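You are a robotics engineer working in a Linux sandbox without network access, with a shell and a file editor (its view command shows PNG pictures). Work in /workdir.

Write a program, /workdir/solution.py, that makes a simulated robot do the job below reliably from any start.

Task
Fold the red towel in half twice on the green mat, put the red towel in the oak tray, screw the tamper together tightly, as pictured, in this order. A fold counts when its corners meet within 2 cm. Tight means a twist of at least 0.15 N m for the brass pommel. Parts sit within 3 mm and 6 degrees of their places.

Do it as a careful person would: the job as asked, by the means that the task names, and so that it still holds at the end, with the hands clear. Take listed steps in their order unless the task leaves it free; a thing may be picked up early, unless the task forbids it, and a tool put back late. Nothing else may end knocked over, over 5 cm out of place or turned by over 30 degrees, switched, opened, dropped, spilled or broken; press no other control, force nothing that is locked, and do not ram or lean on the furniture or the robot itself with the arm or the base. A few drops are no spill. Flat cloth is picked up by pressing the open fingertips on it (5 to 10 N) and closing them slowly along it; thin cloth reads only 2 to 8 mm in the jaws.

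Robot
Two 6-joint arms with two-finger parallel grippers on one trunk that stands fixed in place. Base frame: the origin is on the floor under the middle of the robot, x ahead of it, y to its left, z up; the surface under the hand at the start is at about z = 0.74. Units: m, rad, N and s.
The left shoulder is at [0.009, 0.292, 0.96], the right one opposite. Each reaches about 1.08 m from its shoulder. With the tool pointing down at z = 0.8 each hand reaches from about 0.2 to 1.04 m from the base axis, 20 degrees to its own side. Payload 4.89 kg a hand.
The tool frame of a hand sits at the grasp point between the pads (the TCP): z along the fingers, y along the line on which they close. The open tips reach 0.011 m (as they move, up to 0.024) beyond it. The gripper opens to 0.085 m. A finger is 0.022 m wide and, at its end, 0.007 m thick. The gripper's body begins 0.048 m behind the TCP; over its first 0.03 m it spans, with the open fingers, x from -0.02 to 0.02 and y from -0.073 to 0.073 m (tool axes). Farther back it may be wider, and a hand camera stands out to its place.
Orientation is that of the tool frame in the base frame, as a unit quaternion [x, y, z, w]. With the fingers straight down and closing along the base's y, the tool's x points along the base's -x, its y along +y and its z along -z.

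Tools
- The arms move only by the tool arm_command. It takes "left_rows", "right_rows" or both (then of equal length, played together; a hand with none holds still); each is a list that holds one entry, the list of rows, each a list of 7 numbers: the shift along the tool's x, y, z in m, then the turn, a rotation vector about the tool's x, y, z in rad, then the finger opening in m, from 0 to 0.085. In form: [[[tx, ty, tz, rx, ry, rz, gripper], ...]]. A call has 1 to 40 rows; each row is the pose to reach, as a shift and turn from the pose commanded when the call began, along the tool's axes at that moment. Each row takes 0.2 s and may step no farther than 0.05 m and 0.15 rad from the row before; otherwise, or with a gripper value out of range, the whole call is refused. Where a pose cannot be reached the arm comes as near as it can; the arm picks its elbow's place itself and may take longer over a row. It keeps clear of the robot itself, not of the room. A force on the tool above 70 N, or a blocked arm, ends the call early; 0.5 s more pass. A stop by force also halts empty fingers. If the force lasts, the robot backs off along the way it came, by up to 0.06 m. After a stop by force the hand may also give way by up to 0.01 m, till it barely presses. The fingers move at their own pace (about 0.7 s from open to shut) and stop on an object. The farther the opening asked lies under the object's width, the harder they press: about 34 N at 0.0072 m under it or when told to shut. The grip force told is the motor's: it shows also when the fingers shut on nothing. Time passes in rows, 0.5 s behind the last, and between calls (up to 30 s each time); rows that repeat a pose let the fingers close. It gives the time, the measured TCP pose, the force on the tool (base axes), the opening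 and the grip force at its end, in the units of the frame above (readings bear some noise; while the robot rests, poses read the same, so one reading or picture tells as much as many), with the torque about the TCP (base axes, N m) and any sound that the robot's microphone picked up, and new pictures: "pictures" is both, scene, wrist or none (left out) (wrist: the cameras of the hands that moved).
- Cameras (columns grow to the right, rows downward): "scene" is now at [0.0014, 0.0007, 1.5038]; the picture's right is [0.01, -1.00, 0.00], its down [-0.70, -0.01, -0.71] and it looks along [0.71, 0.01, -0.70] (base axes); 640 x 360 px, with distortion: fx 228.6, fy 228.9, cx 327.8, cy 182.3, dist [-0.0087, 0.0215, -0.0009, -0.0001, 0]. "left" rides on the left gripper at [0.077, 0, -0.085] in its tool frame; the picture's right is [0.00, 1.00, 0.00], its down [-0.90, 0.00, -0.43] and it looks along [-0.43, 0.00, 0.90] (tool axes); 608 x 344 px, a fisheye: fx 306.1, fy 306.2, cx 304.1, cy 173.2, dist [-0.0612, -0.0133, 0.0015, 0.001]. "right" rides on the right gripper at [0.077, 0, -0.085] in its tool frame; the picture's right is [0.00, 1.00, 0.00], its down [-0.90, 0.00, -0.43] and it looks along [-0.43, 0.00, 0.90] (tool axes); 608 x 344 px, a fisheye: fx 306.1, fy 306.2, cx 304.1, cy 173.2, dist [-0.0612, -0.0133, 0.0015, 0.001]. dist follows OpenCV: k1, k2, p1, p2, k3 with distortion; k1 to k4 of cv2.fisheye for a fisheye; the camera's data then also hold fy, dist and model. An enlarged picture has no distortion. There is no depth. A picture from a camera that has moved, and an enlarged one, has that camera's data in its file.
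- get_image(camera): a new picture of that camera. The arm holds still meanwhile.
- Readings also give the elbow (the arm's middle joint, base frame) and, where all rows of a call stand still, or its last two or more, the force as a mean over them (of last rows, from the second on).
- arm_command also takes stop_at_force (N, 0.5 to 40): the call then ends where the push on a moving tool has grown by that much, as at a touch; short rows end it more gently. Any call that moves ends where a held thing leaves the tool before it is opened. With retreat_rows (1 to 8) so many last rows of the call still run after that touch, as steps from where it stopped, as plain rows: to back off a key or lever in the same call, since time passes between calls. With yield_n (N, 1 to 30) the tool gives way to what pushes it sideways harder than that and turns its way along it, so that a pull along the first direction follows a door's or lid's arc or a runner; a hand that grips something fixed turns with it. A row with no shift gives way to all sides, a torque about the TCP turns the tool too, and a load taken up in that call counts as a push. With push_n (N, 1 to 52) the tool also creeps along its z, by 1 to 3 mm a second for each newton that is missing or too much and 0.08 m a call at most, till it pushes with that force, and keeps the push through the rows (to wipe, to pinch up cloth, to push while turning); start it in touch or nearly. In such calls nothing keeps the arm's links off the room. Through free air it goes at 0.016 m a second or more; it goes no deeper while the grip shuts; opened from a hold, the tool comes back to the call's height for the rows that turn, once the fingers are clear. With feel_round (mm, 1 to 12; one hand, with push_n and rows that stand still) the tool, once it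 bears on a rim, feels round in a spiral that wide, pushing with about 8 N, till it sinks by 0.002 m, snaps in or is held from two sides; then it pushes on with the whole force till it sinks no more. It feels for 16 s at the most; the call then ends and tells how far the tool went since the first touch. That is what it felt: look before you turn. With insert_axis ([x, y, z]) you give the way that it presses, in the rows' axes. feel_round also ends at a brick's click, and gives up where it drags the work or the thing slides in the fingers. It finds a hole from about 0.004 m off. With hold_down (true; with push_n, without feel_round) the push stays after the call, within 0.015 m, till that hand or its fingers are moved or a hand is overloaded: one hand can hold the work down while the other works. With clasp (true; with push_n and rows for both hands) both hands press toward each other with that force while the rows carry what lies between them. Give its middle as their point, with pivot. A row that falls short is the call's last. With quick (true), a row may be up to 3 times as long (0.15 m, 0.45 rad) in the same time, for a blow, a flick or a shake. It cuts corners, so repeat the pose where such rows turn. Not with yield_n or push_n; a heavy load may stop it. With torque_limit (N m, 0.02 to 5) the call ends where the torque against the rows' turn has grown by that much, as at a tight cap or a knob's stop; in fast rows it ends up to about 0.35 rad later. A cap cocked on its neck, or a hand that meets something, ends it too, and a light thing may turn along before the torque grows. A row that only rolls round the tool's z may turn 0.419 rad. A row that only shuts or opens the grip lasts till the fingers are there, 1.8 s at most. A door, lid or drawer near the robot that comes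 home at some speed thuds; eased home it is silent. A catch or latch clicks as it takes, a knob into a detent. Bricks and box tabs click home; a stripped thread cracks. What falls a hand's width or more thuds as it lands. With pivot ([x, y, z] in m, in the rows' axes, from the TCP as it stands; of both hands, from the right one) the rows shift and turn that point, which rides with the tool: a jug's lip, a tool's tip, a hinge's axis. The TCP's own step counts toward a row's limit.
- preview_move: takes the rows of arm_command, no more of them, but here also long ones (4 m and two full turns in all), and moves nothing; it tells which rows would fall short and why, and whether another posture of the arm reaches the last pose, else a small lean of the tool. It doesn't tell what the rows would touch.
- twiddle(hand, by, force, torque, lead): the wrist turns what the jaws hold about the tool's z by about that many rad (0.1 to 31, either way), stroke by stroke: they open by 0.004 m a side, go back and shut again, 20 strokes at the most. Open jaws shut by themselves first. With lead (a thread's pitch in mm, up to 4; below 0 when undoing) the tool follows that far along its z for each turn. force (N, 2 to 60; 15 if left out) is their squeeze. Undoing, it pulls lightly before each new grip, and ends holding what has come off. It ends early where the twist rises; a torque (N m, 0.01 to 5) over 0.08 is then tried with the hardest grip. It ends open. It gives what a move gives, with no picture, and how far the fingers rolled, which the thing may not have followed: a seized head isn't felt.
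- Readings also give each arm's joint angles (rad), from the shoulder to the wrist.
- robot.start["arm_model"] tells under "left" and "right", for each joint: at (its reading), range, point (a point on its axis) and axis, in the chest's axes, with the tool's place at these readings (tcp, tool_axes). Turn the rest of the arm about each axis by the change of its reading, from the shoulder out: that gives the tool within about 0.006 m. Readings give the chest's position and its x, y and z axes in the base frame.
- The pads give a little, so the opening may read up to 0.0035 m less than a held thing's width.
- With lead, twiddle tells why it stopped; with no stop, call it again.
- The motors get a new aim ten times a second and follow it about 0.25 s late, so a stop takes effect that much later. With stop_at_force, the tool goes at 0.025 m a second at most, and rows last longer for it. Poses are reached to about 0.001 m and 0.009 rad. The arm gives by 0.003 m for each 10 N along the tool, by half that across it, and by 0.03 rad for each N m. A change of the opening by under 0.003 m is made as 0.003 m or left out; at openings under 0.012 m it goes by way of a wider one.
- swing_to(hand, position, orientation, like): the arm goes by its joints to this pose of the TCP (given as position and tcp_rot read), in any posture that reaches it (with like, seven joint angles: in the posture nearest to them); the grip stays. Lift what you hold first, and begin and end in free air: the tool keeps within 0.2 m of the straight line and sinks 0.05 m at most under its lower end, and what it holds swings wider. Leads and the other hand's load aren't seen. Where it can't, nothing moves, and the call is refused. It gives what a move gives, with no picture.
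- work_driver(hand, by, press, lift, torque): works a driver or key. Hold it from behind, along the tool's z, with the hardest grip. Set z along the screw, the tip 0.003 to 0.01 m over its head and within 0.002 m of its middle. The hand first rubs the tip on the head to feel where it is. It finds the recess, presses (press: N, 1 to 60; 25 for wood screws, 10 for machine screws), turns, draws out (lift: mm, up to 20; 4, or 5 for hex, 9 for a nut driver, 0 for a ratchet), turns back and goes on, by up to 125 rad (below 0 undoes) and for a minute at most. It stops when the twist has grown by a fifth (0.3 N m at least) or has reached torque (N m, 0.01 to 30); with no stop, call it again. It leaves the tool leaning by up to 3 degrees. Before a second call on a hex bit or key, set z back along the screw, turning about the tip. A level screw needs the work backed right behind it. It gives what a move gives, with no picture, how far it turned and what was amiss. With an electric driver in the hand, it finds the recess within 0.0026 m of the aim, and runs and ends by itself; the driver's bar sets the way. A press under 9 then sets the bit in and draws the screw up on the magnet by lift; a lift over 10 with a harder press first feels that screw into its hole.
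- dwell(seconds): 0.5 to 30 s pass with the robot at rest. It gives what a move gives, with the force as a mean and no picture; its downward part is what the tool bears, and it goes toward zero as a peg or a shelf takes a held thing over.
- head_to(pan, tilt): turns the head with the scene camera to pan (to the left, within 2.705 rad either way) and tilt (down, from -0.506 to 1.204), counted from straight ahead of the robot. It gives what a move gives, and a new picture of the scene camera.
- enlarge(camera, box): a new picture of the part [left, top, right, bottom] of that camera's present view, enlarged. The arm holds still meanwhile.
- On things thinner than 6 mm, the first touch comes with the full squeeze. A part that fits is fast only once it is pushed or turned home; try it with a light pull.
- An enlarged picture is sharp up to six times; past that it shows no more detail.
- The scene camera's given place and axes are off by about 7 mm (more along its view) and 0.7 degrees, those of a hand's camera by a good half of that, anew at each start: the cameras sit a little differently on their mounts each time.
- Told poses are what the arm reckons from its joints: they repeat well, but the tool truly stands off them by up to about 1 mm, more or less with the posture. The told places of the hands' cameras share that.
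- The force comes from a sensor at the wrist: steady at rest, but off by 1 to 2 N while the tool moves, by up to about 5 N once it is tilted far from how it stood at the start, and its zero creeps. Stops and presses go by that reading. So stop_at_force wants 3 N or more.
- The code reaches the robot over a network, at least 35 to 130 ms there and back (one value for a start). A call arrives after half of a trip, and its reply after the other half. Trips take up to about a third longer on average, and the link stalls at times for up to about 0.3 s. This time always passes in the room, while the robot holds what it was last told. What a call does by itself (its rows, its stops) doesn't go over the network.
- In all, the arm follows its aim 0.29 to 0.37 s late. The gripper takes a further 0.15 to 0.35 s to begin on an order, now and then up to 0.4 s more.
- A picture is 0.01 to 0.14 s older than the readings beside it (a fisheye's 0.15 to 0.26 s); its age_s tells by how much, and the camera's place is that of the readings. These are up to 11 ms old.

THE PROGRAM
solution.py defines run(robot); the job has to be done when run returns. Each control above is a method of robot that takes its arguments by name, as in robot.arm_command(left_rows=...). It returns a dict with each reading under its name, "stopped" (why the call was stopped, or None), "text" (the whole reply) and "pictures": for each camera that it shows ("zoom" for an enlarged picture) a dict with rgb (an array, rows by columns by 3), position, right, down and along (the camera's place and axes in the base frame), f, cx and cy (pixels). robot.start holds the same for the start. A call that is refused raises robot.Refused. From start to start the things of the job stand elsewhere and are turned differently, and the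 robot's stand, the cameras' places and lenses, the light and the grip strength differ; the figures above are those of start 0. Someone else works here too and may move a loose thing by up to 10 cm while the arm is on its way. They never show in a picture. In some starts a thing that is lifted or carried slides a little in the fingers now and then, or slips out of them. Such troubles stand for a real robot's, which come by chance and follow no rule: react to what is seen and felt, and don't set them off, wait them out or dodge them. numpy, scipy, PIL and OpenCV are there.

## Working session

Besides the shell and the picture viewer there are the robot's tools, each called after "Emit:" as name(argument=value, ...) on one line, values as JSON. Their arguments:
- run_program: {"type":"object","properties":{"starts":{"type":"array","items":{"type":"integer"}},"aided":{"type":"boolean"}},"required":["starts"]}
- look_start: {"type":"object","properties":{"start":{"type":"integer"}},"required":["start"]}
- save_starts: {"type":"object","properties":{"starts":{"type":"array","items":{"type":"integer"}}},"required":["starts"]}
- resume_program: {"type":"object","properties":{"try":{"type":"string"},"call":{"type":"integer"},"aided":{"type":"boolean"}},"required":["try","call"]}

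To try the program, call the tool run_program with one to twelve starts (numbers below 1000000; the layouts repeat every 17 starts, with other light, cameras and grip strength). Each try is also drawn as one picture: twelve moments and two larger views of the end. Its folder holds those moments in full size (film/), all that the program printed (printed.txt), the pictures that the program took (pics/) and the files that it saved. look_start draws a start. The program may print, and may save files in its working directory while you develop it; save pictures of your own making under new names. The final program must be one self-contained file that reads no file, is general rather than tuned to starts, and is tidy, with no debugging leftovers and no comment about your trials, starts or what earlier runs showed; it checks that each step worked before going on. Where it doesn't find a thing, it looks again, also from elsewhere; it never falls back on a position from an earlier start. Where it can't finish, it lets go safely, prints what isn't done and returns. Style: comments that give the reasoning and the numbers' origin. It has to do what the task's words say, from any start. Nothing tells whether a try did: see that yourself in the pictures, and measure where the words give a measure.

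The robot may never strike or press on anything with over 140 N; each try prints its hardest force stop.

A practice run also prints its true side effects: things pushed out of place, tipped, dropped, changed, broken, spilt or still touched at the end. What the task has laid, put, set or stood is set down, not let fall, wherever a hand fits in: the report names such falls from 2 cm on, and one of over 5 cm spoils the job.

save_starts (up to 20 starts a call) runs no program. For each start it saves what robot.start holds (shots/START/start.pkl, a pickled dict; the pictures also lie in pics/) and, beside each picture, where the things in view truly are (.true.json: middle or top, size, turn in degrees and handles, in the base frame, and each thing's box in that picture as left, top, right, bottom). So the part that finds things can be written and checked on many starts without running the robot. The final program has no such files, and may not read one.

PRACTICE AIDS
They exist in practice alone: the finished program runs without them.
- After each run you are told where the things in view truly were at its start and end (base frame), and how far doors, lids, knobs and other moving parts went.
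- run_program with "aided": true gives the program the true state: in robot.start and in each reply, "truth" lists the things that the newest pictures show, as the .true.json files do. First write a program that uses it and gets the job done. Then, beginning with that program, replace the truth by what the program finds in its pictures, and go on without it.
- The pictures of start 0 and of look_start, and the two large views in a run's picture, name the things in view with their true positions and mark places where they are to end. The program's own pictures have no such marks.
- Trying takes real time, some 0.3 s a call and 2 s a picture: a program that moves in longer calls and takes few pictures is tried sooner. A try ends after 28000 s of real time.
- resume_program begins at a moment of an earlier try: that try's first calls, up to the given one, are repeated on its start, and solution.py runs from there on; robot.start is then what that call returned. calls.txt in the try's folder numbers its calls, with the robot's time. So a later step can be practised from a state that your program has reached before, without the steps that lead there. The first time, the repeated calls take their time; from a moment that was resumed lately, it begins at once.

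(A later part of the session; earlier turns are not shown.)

```bash
cd /workdir; ls; ls dev; wc -l dev/*.py; cat build.sh
```

```text
__pycache__
build.sh
dev
m.png
m2.png
m_right.png
m_scene.png
pics
runs
shots
solution.py
start0
a_head.py
b_motion.py
base0.py
c_cam.py
claims
d_cell.py
dbg.py
e_look.py
exp1.py
exp2.py
exp3.txt
exp4.txt
exp5.txt
exp6.txt
exp7.txt
exp7_lib.txt
exp8.txt
exp8_lib.txt
exp9.txt
exp9_lib.txt
exputil.py
f_cloth.py
g_fold.py
h_parts.py
i_tamper.py
kin.py
ktest.py
mont.py
old
pinches.py
ptest.py
ptest2.py
short.py
show.sh
tools.py
truth.py
vis0.py
x_common.txt
z_run.py
zz.txt
   50 dev/a_head.py
  140 dev/b_motion.py
   48 dev/base0.py
   69 dev/c_cam.py
  151 dev/d_cell.py
   35 dev/dbg.py
  129 dev/e_look.py
   76 dev/exp1.py
   16 dev/exp2.py
   44 dev/exputil.py
  267 dev/f_cloth.py
  190 dev/g_fold.py
  153 dev/h_parts.py
  190 dev/i_tamper.py
   43 dev/kin.py
   20 dev/ktest.py
   17 dev/mont.py
   17 dev/pinches.py
   28 dev/ptest.py
   22 dev/ptest2.py
   14 dev/short.py
   10 dev/tools.py
   16 dev/truth.py
   18 dev/vis0.py
   16 dev/z_run.py
 1779 total
#!/bin/bash
cd /workdir/dev; cat a_head.py dbg.py [b-y]_*.py ${1:-z_run.py} > ../solution.py; python3 -m py_compile ../solution.py
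```

```bash
cd /workdir/dev; cat a_head.py b_motion.py c_cam.py
```

```text
import copy
import itertools

import cv2
import numpy as np
from scipy import ndimage, optimize
from scipy.spatial.transform import Rotation as Rot

HANDS = ("left", "right")
SIDE = {"left": 1.0, "right": -1.0}          # sign of y on each hand's own side
OTHER = {"left": "right", "right": "left"}
UP = np.array([0.0, 0.0, 1.0])


class Trouble(Exception):
    """A step cannot be finished; the text says why."""


class Mishap(Trouble):
    """An attempt went wrong in a way that a fresh attempt can mend."""


def unit(v):
    v = np.asarray(v, float)
    return v / (np.linalg.norm(v) + 1e-12)


def wrap(angle, period=2 * np.pi):
    return (angle + period / 2) % period - period / 2


def heading(v):
    return float(np.arctan2(v[1], v[0]))


def bearing(angle):
    return np.array([np.cos(angle), np.sin(angle)])


def at(xy, z):
    return np.array([xy[0], xy[1], z], float)


def down(yaw=0.0, nod=0.0):
    """Fingers down. At yaw 0 they close along the base's y and the camera is on the robot's
    side. nod swings the fingers away from the camera about their closing line, so both
    fingertips stay equally high."""
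    return Rot.from_rotvec([0, 0, yaw]) * Rot.from_quat([0, 1, 0, 0]) * Rot.from_rotvec([0, -nod, 0])


# ---------------------------------------------------------------------------- motion

class ArmModel:
    """Kinematics from robot.start["arm_model"], to pick poses that the arm can reach."""

    def __init__(self, model, chest):
        self.used = [i for i, a in enumerate(model["axis"]) if np.linalg.norm(a) > 0.5]
        self.home = np.array(model["at"])[self.used]
        self.limits = np.array(model["range"])[self.used]
        self.points = np.array(model["point"])[self.used] + chest
        self.axes = np.array([unit(model["axis"][i]) for i in self.used])
        self.tcp = np.array(model["tcp"]) + chest
        self.tool = Rot.from_matrix(np.array(model["tool_axes"]).T).as_matrix()

    def forward(self, q):
        turn, shift, points, axes = np.eye(3), np.zeros(3), [], []
        for own, point, axis in zip(Rot.from_rotvec(self.axes * (q - self.home)[:, None]).as_matrix(),
                                    self.points, self.axes):
            points.append(turn @ point + shift)
            axes.append(turn @ axis)
            shift = shift + turn @ (point - own @ point)
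            turn = turn @ own
        return turn @ self.tcp + shift, turn @ self.tool, np.array(points), np.array(axes)

    def reaches(self, position, rot, bend=0.3):
        """True if the pose is reached in the start's posture with the elbow bent by `bend`."""
        q, goal = self.home.copy(), rot.as_matrix()
        for _ in range(30):
            tcp, tool, points, axes = self.forward(q)
            error = np.r_[position - tcp, 0.3 * Rot.from_matrix(goal @ tool.T).as_rotvec()]
            if np.linalg.norm(error) < 5e-4:
                return q[2] > bend and abs(q[4]) > 0.35 and abs(q[5]) < self.limits[5, 1] - 0.1
            jac = np.vstack([np.cross(axes, tcp - points).T, 0.3 * axes.T])
            step = np.linalg.solve(jac.T @ jac + 1e-4 * np.eye(6), jac.T @ error)
            q = np.clip(q + step * min(1.0, 0.5 / np.abs(step).max()), *self.limits.T)
        return False


class Arms:
    """Moves both hands to poses in the base frame and keeps track of what was commanded."""

    def __init__(self, robot):
        self.robot, self.reply = robot, robot.start
        chest = np.array(self.reply["chest position"])
        self.model = {h: ArmModel(self.reply["arm_model"][h], chest) for h in HANDS}
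        self.pos = {h: self.measured(h)[0] for h in HANDS}
        self.rot = {h: self.measured(h)[1] for h in HANDS}
        self.gap = {h: min(0.085, self.width(h)) for h in HANDS}

    def measured(self, hand):
        return np.array(self.reply[hand + "_position"]), Rot.from_quat(self.reply[hand + "_tcp_rot"])

    def width(self, hand):
        return self.reply[hand + "_width"]

    def force(self, hand):
        return np.array(self.reply.get(hand + "_mean force", self.reply[hand + "_wrist_force"]))

    def take_reply(self, reply):
        """After a stop or a press the commanded pose is no longer the last row: where the
        reading differs by more than the arm's accuracy (1 mm, 0.009 rad), go by the reading."""
        self.reply = reply
        for hand in HANDS:
            pos, rot = self.measured(hand)
            if np.linalg.norm(pos - self.pos[hand]) > 0.0015:
                self.pos[hand] = pos
            if (rot.inv() * self.rot[hand]).magnitude() > 0.012:
                self.rot[hand] = rot
        return reply

    def rows(self, paths):
        return {h + "_rows": [[np.r_[self.rot[h].inv().apply(p - self.pos[h]), (self.rot[h].inv() * r).as_rotvec(), g].tolist()
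                               for p, r, g in path]] for h, path in paths.items()}

    def play(self, paths, **options):
        """paths: for each hand equally many (position, rotation, opening), one a row."""
        for first in range(0, len(next(iter(paths.values()))), 40):
            part = {h: path[first:first + 40] for h, path in paths.items()}
            reply = self.robot.arm_command(**self.rows(part), **options)
            for hand, path in part.items():
                self.pos[hand], self.rot[hand], self.gap[hand] = path[-1]
            if self.take_reply(reply)["stopped"]:
                break
        return self.reply

    def paths(self, waypoints, step=0.045):
        """Straight lines through waypoints, each {hand: (position, rotation, opening)}; None
        keeps a value. The hands arrive together. Rows may step 0.05 m and 0.15 rad at most."""
        hands = {h for w in waypoints for h in w}
        now = {h: (self.pos[h], self.rot[h], self.gap[h]) for h in hands}
        paths = {h: [] for h in hands}
        for waypoint in waypoints:
            goal = {h: tuple(old if new is None else new for new, old in
                             zip(waypoint.get(h, (None,) * 3), now[h])) for h in hands}
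            shift = {h: np.asarray(goal[h][0], float) - now[h][0] for h in hands}
            turn = {h: (now[h][1].inv() * goal[h][1]).as_rotvec() for h in hands}
            count = max(1, *(int(np.ceil(max(np.linalg.norm(shift[h]) / step, np.linalg.norm(turn[h]) / 0.145)))
                             for h in hands))
            for h in hands:
                paths[h] += [(now[h][0] + shift[h] * k, now[h][1] * Rot.from_rotvec(turn[h] * k), goal[h][2])
                             for k in np.arange(1, count + 1) / count]
                now[h] = paths[h][-1]
        return paths

    def follow(self, *waypoints, step=0.045, settle=0, **options):
        return self.play({h: p + p[-1:] * settle for h, p in self.paths(waypoints, step).items()}, **options)

    def free(self, *waypoints):
        """Asks the robot whether it can go this way without meeting itself or falling short."""
        paths = {h: p[::-1][::1 + len(p) // 41][::-1] for h, p in self.paths(waypoints).items()}
        text = self.robot.preview_move(**self.rows(paths))["text"]
        if "fall short" in text: LOG('   preview:', text[:150])
        return "fall short" not in text

    def arrive(self, goal, **options):
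        """Takes the hands to their poses together, or one after the other if they would meet."""
        singly = [{h: pose} for h, pose in goal.items()]
        for way in ([goal], singly, singly[::-1]):
            if self.free(*way):
                return self.follow(*way, **options)
        return None

    def go(self, hand, position=None, rot=None, gap=None, **options):
        return self.follow({hand: (position, rot, gap)}, **options)

    def leaning(self, hand, position, yaw=0.0, least=0.0):
        """The most upright rotation that reaches there: leaning the fingers away from the
        shoulder brings the wrist nearer to it."""
        away = unit(np.asarray(position)[:2] - self.model[hand].points[0][:2])
        for lean in np.arange(least, 1.5, 0.08):
            rot = Rot.from_rotvec(lean * np.array([away[1], -away[0], 0])) * down(yaw)
            if self.model[hand].reaches(position, rot, 0.4):
                break
        return rot

    def pose(self, hand, position, yaw=0.0, gap=None):
        position = np.asarray(position, float)
        return position, self.leaning(hand, position, yaw), gap


# ---------------------------------------------------------------------------- cameras

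class View:
    """A picture with its camera: maps between base-frame points and pixels."""

    def __init__(self, picture):
        self.rgb = picture["rgb"]
        self.origin = np.array(picture["position"], float)
        self.axes = np.array([picture["right"], picture["down"], picture["along"]], float)
        self.focal = np.array([picture["f"], picture.get("fy", picture["f"])])
        self.centre = np.array([picture["cx"], picture["cy"]])
        self.dist = np.array(picture.get("dist", np.zeros(5)), float)
        self.fisheye = picture.get("model") == "fisheye"

    def remounted(self, tool, error):
        """The same picture from a camera shifted and turned by `error`, given in the tool's axes."""
        view = copy.copy(self)
        view.origin = self.origin + tool.apply(error[:3])
        view.axes = Rot.from_rotvec(tool.apply(error[3:])).apply(self.axes)
        return view

    def pixels(self, points):
        x, y, z = np.moveaxis((np.asarray(points, float) - self.origin) @ self.axes.T, -1, 0)
        k = self.dist
        if self.fisheye:
            r = np.hypot(x, y) + 1e-12
            t = np.arctan2(r, z)
            s = t * (1 + k[0] * t ** 2 + k[1] * t ** 4 + k[2] * t ** 6 + k[3] * t ** 8) / r
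            u, v = x * s, y * s
        else:
            x, y = x / np.maximum(z, 1e-3), y / np.maximum(z, 1e-3)
            r2 = x * x + y * y
            s = 1 + k[0] * r2 + k[1] * r2 ** 2 + k[4] * r2 ** 3
            u = x * s + 2 * k[2] * x * y + k[3] * (r2 + 2 * x * x)
            v = y * s + k[2] * (r2 + 2 * y * y) + 2 * k[3] * x * y
        return np.stack([u, v], -1) * self.focal + self.centre

    def rays(self, pixels):
        flat = ((np.asarray(pixels, float).reshape(-1, 1, 2) - self.centre) / self.focal)
        undo = cv2.fisheye.undistortPoints if self.fisheye else cv2.undistortPoints
        flat = undo(flat, np.eye(3), self.dist).reshape(-1, 2)
        rays = np.c_[flat, np.ones(len(flat))] @ self.axes
        return (rays / np.linalg.norm(rays, axis=1)[:, None]).reshape(np.shape(pixels)[:-1] + (3,))

    def on_level(self, pixels, z):
        rays = self.rays(pixels)
        return self.origin + rays * ((z - self.origin[2]) / rays[..., 2:])

    def sample(self, points, image=None):
        uv = self.pixels(points).astype(np.float32)
        return cv2.remap(self.rgb if image is None else image, uv[..., 0], uv[..., 1], cv2.INTER_LINEAR)


class Plan:
    """A grid on a level plane, as seen from above: rows run toward the robot, columns to its right."""

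    def __init__(self, centre, half, z, res=0.001):
        self.corner, self.res, self.z = np.asarray(centre[:2]) + half, res, z
        rows, cols = np.meshgrid(*(np.arange(int(2 * h / res) + 1) for h in half), indexing="ij")
        self.xy = self.corner - np.stack([rows, cols], -1) * res
        self.points = np.concatenate([self.xy, np.full(rows.shape + (1,), z)], -1)

    def to_xy(self, col_row):
        return self.corner - np.asarray(col_row, float)[..., ::-1] * self.res

    def to_cell(self, xy):
        return ((self.corner - np.asarray(xy)[..., :2]) / self.res)[..., ::-1]
```

```bash
cd /workdir/dev; cat d_cell.py e_look.py dbg.py
```

```text
# ---------------------------------------------------------------------------- the work place

TABLE = 0.74            # height of the table, from the task
MAT = TABLE + 0.002     # the mat is a thin sheet on it


def chroma(rgb, blur=0.7):
    """ln(R/G) and ln(B/G): they depend little on shade, and a colour cast only shifts them."""
    logs = np.log(cv2.GaussianBlur(rgb.astype(np.float32), (0, 0), blur) + 3)
    return logs[..., 0] - logs[..., 1], logs[..., 2] - logs[..., 1]


def is_green(rgb):
    """The mat's green exceeds its red and blue by 14 % or more; white things stay under 5 %."""
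    return np.maximum(*chroma(rgb, 1.0)) < -0.07


def disk(radius):
    return cv2.getStructuringElement(cv2.MORPH_ELLIPSE, (2 * radius + 1,) * 2)


def morph(mask, operation, radius):
    return cv2.morphologyEx(mask.astype(np.uint8), operation, disk(radius)) > 0


def largest(mask):
    labels, count = ndimage.label(mask)
    return labels == 1 + np.bincount(labels.ravel())[1:].argmax() if count else mask


class Rectangle:
    """A level rectangle; `half` holds its half sides along `yaw` (within 45 degrees of x) and across."""

    def __init__(self, centre, half, yaw):
        self.centre, self.half, self.yaw = np.array(centre, float), np.array(half, float), yaw
        self.axes = np.array([bearing(yaw), bearing(yaw + np.pi / 2)])

    @classmethod
    def around(cls, points):
        centre, size, degrees = cv2.minAreaRect(np.asarray(points, np.float32) * 1000)
        yaw = wrap(np.radians(degrees), np.pi / 2)
        swapped = round((np.radians(degrees) - yaw) / (np.pi / 2)) % 2
        return cls(np.array(centre) / 1000, np.array(size[::-1] if swapped else size) / 2000, yaw)

    def point(self, along, across):
        return self.centre + np.stack(np.broadcast_arrays(along, across), -1) @ self.axes

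    def local(self, xy):
        return (np.asarray(xy)[..., :2] - self.centre) @ self.axes.T

    def depth(self, xy):
        """How far inside the rim these points are."""
        return (self.half - np.abs(self.local(xy))).min(-1)


class Cell:
    """The robot at its table: knows the mat, and where the hand cameras truly sit."""

    def __init__(self, robot):
        self.robot, self.arms = robot, Arms(robot)
        self.mount = {h: np.zeros(6) for h in HANDS}
        self.mat = self.front = None

    def view(self, hand, picture=None):
        picture = picture or self.robot.get_image(camera=hand)["pictures"][hand]
        return View(picture).remounted(self.arms.measured(hand)[1], self.mount[hand])

    def spot_mat(self):
        """Roughly, with the head; if need be with the hands drawn aside and the head turned."""
        plan = Plan([0.8, 0.0], np.array([0.5, 0.8]), MAT, 0.004)
        picture = self.robot.start["pictures"]["scene"]
        for pan in (0.0, 0.4, -0.4, None):
            green = largest(morph(is_green(View(picture).sample(plan.points)), cv2.MORPH_OPEN, 2))
            if green.sum() * plan.res ** 2 > 0.04:      # at least half a towel's area
                return Rectangle.around(plan.xy[green])
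            if pan is None:
                raise Trouble("the green mat is not to be seen")
            self.arms.follow({h: self.arms.pose(h, [0.5, SIDE[h] * 0.45, TABLE + 0.3]) for h in HANDS})
            picture = self.robot.head_to(pan=pan, tilt=0.78)["pictures"]["scene"]

    def survey(self):
        """The hand cameras are some 4 mm and 0.4 degrees off their told mounts. The mat's rim
        must come out the same from every pose, which gives both the mounts and the mat."""
        arms, mat, shots = self.arms, self.spot_mat(), []
        for along, across, height, yaw in ((0.03, 0.17, 0.25, 3.0), (-0.04, 0.15, 0.22, 1.5), (-0.05, 0.17, 0.30, 0)):
            reply = arms.follow({h: arms.pose(h, at(mat.point(along, SIDE[h] * across), MAT + height),
                                              -SIDE[h] * yaw, 0.085) for h in HANDS}, settle=2, pictures="wrist")
            shots += [(h, View(reply["pictures"][h]), arms.measured(h)[1]) for h in HANDS]
        self.mat, self.mount = fit_mat_and_mounts(mat, shots)
        self.front = table_front(self.mat, [view.remounted(tool, self.mount[h]) for h, view, tool in shots[-2:]])
        LOG('mat', self.mat.centre, self.mat.half * 2, self.mat.yaw, 'front', self.front, 'true', TRUE(self.robot.start, 'green mat'))
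        LOG('mount', *[self.mount[h] * 1000 for h in HANDS])


def rim_pixels(view, mat, reach):
    """Pixels on the mat's rim, sought within `reach` of where `mat` has it, with the rim's side."""
    steps, found = np.arange(-reach, reach, 0.0005), []
    for axis in (0, 1):
        for sign in (-1, 1):
            normal = sign * mat.axes[axis]
            starts = mat.centre + normal * mat.half[axis] + np.outer(
                np.linspace(-0.93, 0.93, 40) * mat.half[1 - axis], mat.axes[1 - axis])
            points = np.concatenate([starts[:, None] + steps[:, None] * normal,
                                     np.full((40, len(steps), 1), MAT)], -1)
            for line, rgb in zip(points, view.sample(points)):
                green = is_green(rgb[None])[0]
                rise = ndimage.gaussian_filter1d(rgb[:, 0].astype(float), 2, order=1)
                k = 12 + rise[12:-12].argmax()
                # Green inside and a far brighter, neutral table outside: not the towel or a finger.
                if green[k - 12:k - 8].all() and rgb[k + 10].min() > 1.25 * rgb[k - 10].max():
                    weight = np.maximum(rise[k - 6:k + 7] - 0.3 * rise[k], 0) + 1e-9
                    found.append(np.r_[view.pixels(np.average(line[k - 6:k + 7], 0, weight)), axis, sign])
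    return np.array(found).reshape(-1, 4)


def fit_mat_and_mounts(mat, shots):
    spread = np.tile([0.004] * 3 + [0.007] * 3, 2)
    x = np.r_[np.zeros(12), mat.centre, mat.half, mat.yaw]

    def unpack(x):
        return Rectangle(x[12:14], x[14:16], x[16]), dict(zip(HANDS, x[:12].reshape(2, 6)))

    def misfit(x, rims):
        mat, mount = unpack(x)
        errors = [x[:12] / spread]
        for (hand, view, tool), rim in zip(shots, rims):
            if len(rim):
                local = mat.local(view.remounted(tool, mount[hand]).on_level(rim[:, :2], MAT))
                axis = rim[:, 2].astype(int)
                errors.append((local[np.arange(len(rim)), axis] * rim[:, 3] - mat.half[axis]) / 0.001)
        return np.concatenate(errors)

    for reach in (0.05, 0.012):
        mat, mount = unpack(x)
        rims = [rim_pixels(view.remounted(tool, mount[hand]), mat, reach) for hand, view, tool in shots]
        if sum(map(len, rims)) < 100:
            raise Trouble("the hand cameras do not show the mat's rim")
        x = optimize.least_squares(misfit, x, args=(rims,), loss="soft_l1", x_scale=0.001).x
    LOG('rim', [len(r) for r in rims], np.percentile(np.abs(misfit(x, rims)[12:]), [50, 90, 99]))
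    return unpack(x)


def table_front(mat, views):
    """The table's front edge, in the mat's `along`: where the white before the mat ends."""
    along = -mat.half[0] - np.arange(0.008, 0.15, 0.001)
    xy = mat.point(along[:, None], np.linspace(-1.2, 1.2, 25) * mat.half[1])
    points = np.concatenate([xy, np.full(xy.shape[:2] + (1,), TABLE)], -1)
    white = np.max([view.sample(points).min(-1) for view in views], 0)
    return along[np.percentile(np.argmax(white < 0.6 * np.median(white[0]), 0), 75).astype(int)]


# ---------------------------------------------------------------------------- seeing the towel

LONG, SHORT = 0.357, 0.247      # the towel's sides, measured on the mat
PLAID = 0.040                   # from stripe to stripe


def red_cloth(rgb, mat_tint, blur=0.7):
    """Against the mat's colour the towel's red adds about 1.0 to ln(R/G) and its cream stripes 0.3.
    Oak, brass and the floor are reddish too, but far poorer in blue."""
    red, blue = np.array(chroma(rgb, blur)) - np.reshape(mat_tint, (2, 1, 1))
    return (red > 0.7) & (blue > -0.15), red > 0.2


def mat_tint(rgb):
    green = is_green(rgb)
    return [np.median(c[green]) for c in chroma(rgb)]


class Top:
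    """The towel as one picture shows it, redrawn from straight above at 1 mm a cell."""

    def __init__(self, view, mat, z=MAT + 0.002):
        self.plan = plan = Plan(mat.centre, mat.half + [0.08, 0.14], z)
        self.rgb = view.sample(plan.points)
        inside = mat.depth(plan.xy) > 0.003
        self.red, other = red_cloth(self.rgb, mat_tint(self.rgb))
        self.red = morph(self.red, cv2.MORPH_OPEN, 1)
        body = largest(morph(self.red, cv2.MORPH_CLOSE, 9))         # bridges the 8 mm stripes
        hems = other & inside & morph(body, cv2.MORPH_DILATE, 12)   # stripes along the outline
        self.mask = ndimage.binary_fill_holes(largest(morph(hems | (body & (self.red | other | ~inside)), cv2.MORPH_OPEN, 2)))
        self.area = self.mask.sum() * plan.res ** 2
        self.cream = np.clip(1 - (chroma(self.rgb)[0] - mat_tint(self.rgb)[0] - 0.3) / 0.7, 0, 1)

    def cells(self, image, xy):
        col_row = self.plan.to_cell(xy)
        return ndimage.map_coordinates(image.astype(np.float32), [col_row[..., 1], col_row[..., 0]], order=1)

    def outline(self):
        """Points 1 mm apart, counterclockwise."""
        contours = cv2.findContours(self.mask.astype(np.uint8), cv2.RETR_EXTERNAL, cv2.CHAIN_APPROX_NONE)[0]
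        xy = ndimage.gaussian_filter1d(self.plan.to_xy(contours[0][:, 0]), 1.5, axis=0, mode="wrap")
        arc = np.r_[0, np.cumsum(np.linalg.norm(np.diff(xy, axis=0), axis=1))]
        return np.stack([np.interp(np.arange(0, arc[-1], 0.001), arc, c) for c in xy.T], -1)

    def tips(self):
        """Where the outline turns outward by 40 degrees or more within 15 mm either way."""
        xy = self.outline()
        ahead, behind = np.roll(xy, -15, 0) - xy, np.roll(xy, 15, 0) - xy
        turn = wrap(np.arctan2(*ahead.T[::-1]) - np.arctan2(*-behind.T[::-1]))
        peaks = np.flatnonzero((turn == ndimage.maximum_filter1d(turn, 31, mode="wrap")) & (turn > 0.7))
        return [squared(Tip(xy[k], unit(unit(ahead[k]) + unit(behind[k])), np.pi - turn[k]), np.roll(xy, -k, 0))
                for k in peaks]

    def tip_near(self, xy):
        """The outline's corner within 3 cm of this place, or None."""
        tips = [tip.xy for tip in self.tips() if np.linalg.norm(tip.xy - xy) < 0.03]
        return min(tips, key=lambda seen: np.linalg.norm(seen - xy), default=None)

    def weave(self):
        """The stripes' direction at each cell as exp(4i * angle), times their contrast."""
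        smooth = cv2.GaussianBlur(self.cream, (0, 0), 1.5)
        slope = -cv2.Sobel(smooth, cv2.CV_32F, 0, 1) - 1j * cv2.Sobel(smooth, cv2.CV_32F, 1, 0)
        return slope ** 4 / (np.abs(slope) ** 2 + 1e-9) * morph(self.mask, cv2.MORPH_ERODE, 4)

    def stripes(self, corner, hems):
        """The two families of stripes in the 8 cm square inside a corner whose hems run along `hems`:
        each one's normal, and how far along it from the corner a stripe lies."""
        steps = np.arange(0.006, 0.087, 0.002)
        offsets = np.stack(np.meshgrid(steps, steps, indexing="ij"), -1) @ hems
        weight = np.outer(*[np.hanning(len(steps))] * 2) * self.cells(self.mask, corner + offsets) + 1e-9
        cream = self.cells(self.cream, corner + offsets)
        cream = (cream - np.average(cream, weights=weight)) * weight / weight.sum()
        normals, places = [], []
        for hem in hems:
            tried = bearing(heading(hem) + np.arange(-0.4, 0.41, 0.01)).T
            waves = np.tensordot(cream, np.exp(2j * np.pi * (offsets @ tried.T) / PLAID))
            best = np.abs(waves).argmax()
            normals.append(tried[best])
            places.append(np.angle(waves[best]) * PLAID / (2 * np.pi))
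        return np.array(normals), np.array(places)

    def corner_by_plaid(self, corner, hems, insets):
        """Where the uppermost layer has its corner, if that is within half a plaid of the guess. The
        stripes show it on top of other cloth too; `insets` are their distances from the two hems."""
        for _ in range(2):
            normals, places = self.stripes(corner, hems)
            corner = corner + np.linalg.solve(normals, wrap(places - insets, PLAID))
        return corner

    def runs_along(self, weave, p, q):
        """1 if a band of cloth beside the line pq has its stripes along and across that line."""
        along = unit(q - p)
        line = p + np.arange(0, np.linalg.norm(q - p), 0.002)[:, None, None] * along
        scores = []
        for side in (-1, 1):
            band = line + side * np.arange(0.006, 0.045, 0.002)[:, None] * [-along[1], along[0]]
            fit = (weave * np.exp(-4j * heading(along))).real
            scores.append(self.cells(fit, band).sum() / (self.cells(np.abs(weave), band).sum() + 1e-6)
                          * self.cells(self.mask, band).mean())
        return max(scores)


class Tip:
    def __init__(self, xy, inward, angle=np.pi / 2):
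        self.xy, self.inward, self.angle, self.corner = xy, inward, angle, 0.0


def squared(tip, outline):
    """A corner that curls up looks blunt. If the outline runs off it in two straight hems at about
    a right angle, the corner belongs where they meet."""
    hems = [outline[15:50], outline[-15:-50:-1]]
    ways = [unit(hem[-12:].mean(0) - hem[:12].mean(0)) for hem in hems]
    if abs(ways[0] @ ways[1]) < 0.5:
        meet = hems[0].mean(0) + ways[0] * np.linalg.solve(np.c_[ways[0], -ways[1]], hems[1].mean(0) - hems[0].mean(0))[0]
        if np.linalg.norm(meet - tip.xy) < 0.015:
            return Tip(meet, unit(ways[0] + ways[1]), np.arccos(ways[0] @ ways[1]))
    return tip


def look_down(cell, along=-0.045, hand="left"):
    """From 0.33 m the camera sees the whole mat short of the fingertips; the other hand stands aside."""
    arms, mat, other = cell.arms, cell.mat, OTHER[hand]
    arms.arrive({hand: arms.pose(hand, at(mat.point(along, SIDE[hand] * 0.02), MAT + 0.33), 0, 0.085),
                 other: arms.pose(other, at(mat.point(-0.06, SIDE[other] * 0.29), MAT + 0.22), 0, 0.04)}, settle=1)
    top = Top(cell.view(hand), mat)
    KEEP(cell, top)
    return top
import time as _time, pickle as _pickle
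_T0=_time.time()
def LOG(*a):
    with open('log.txt','a') as f:
        f.write(' '.join(str(np.round(x,3).tolist()) if isinstance(x,(np.ndarray,float,np.floating)) else str(x) for x in a)+'\n')
_N=[0]
def SAVE(name,im):
    _N[0]+=1
    cv2.imwrite(f'd{_N[0]:03d}_{name}.jpg',im[...,::-1] if im.ndim==3 else im,[cv2.IMWRITE_JPEG_QUALITY,90])
_TRUTH={}
def TRUE(reply,name):
    for t in reply.get('truth',[]): _TRUTH[t['name']]=t
    return _TRUTH.get(name)
def TW(a,tag):
    t=TRUE(a.reply,'red towel')
    LOG(f"[{a.reply['clock']:.0f}s/{_time.time()-_T0:.0f}]",tag,*( (t['own_corners'],t['lies_open']) if t else ()),'|',*[x for h in HANDS for x in (np.array(a.reply[h+'_position'])+a.measured(h)[1].apply([0,0,.024]),float(round(a.width(h)*1000,1)))], 'STOP '+str(a.reply['stopped'])[:160] if a.reply['stopped'] else '', 'SHORT' if 'out of reach' in a.reply['text'] or 'short' in a.reply['text'] else '')
    if 'short' in a.reply['text'] or 'out of reach' in a.reply['text']: LOG('    TEXT',[l[:200] for l in a.reply['text'].split('\n') if 'short' in l or 'reach' in l])
    return t and np.array(t['own_corners'])
def KEEP(cell,top):
    C=TW(cell.arms,'look'); SAVE('top',top.rgb)
    cv2.imwrite(f'k{_N[0]:03d}.png',top.rgb[...,::-1])
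    with open(f'k{_N[0]:03d}.txt','w') as f: f.write(repr(dict(C=None if C is None else C.tolist(),mat=[cell.mat.centre.tolist(),cell.mat.half.tolist(),float(cell.mat.yaw)])))
    top.n=_N[0]
def AID(cell,tips):
    C=np.array(_TRUTH['red towel']['own_corners'])
    for t in tips: t.corner=float(np.linalg.norm(C[:,:2]-t.xy,axis=1).min()<0.012)
def MARK(top,tips,pinches):
    im=top.rgb.copy(); P=lambda xy: tuple(int(round(v)) for v in top.plan.to_cell(xy))
    cv2.drawContours(im,cv2.findContours(top.mask.astype(np.uint8),0,1)[0],-1,(255,255,0),1)
    for t in tips: cv2.circle(im,P(t.xy),int(3+5*max(t.corner,0)),(0,255,255),1)
    for p in pinches:
        d=bearing(p.yaw+np.pi/2)*p.gap/2; cv2.line(im,P(p.xy-d),P(p.xy+d),(0,0,255),2)
    if 'red towel' in _TRUTH:
        for i,c in enumerate(_TRUTH['red towel']['own_corners']): cv2.putText(im,str(i),tuple(np.array(P(np.array(c)))+[-4,4]),0,0.45,(0,0,0),1)
    cv2.imwrite(f'd{top.n:03d}_top.jpg',im[...,::-1])
```

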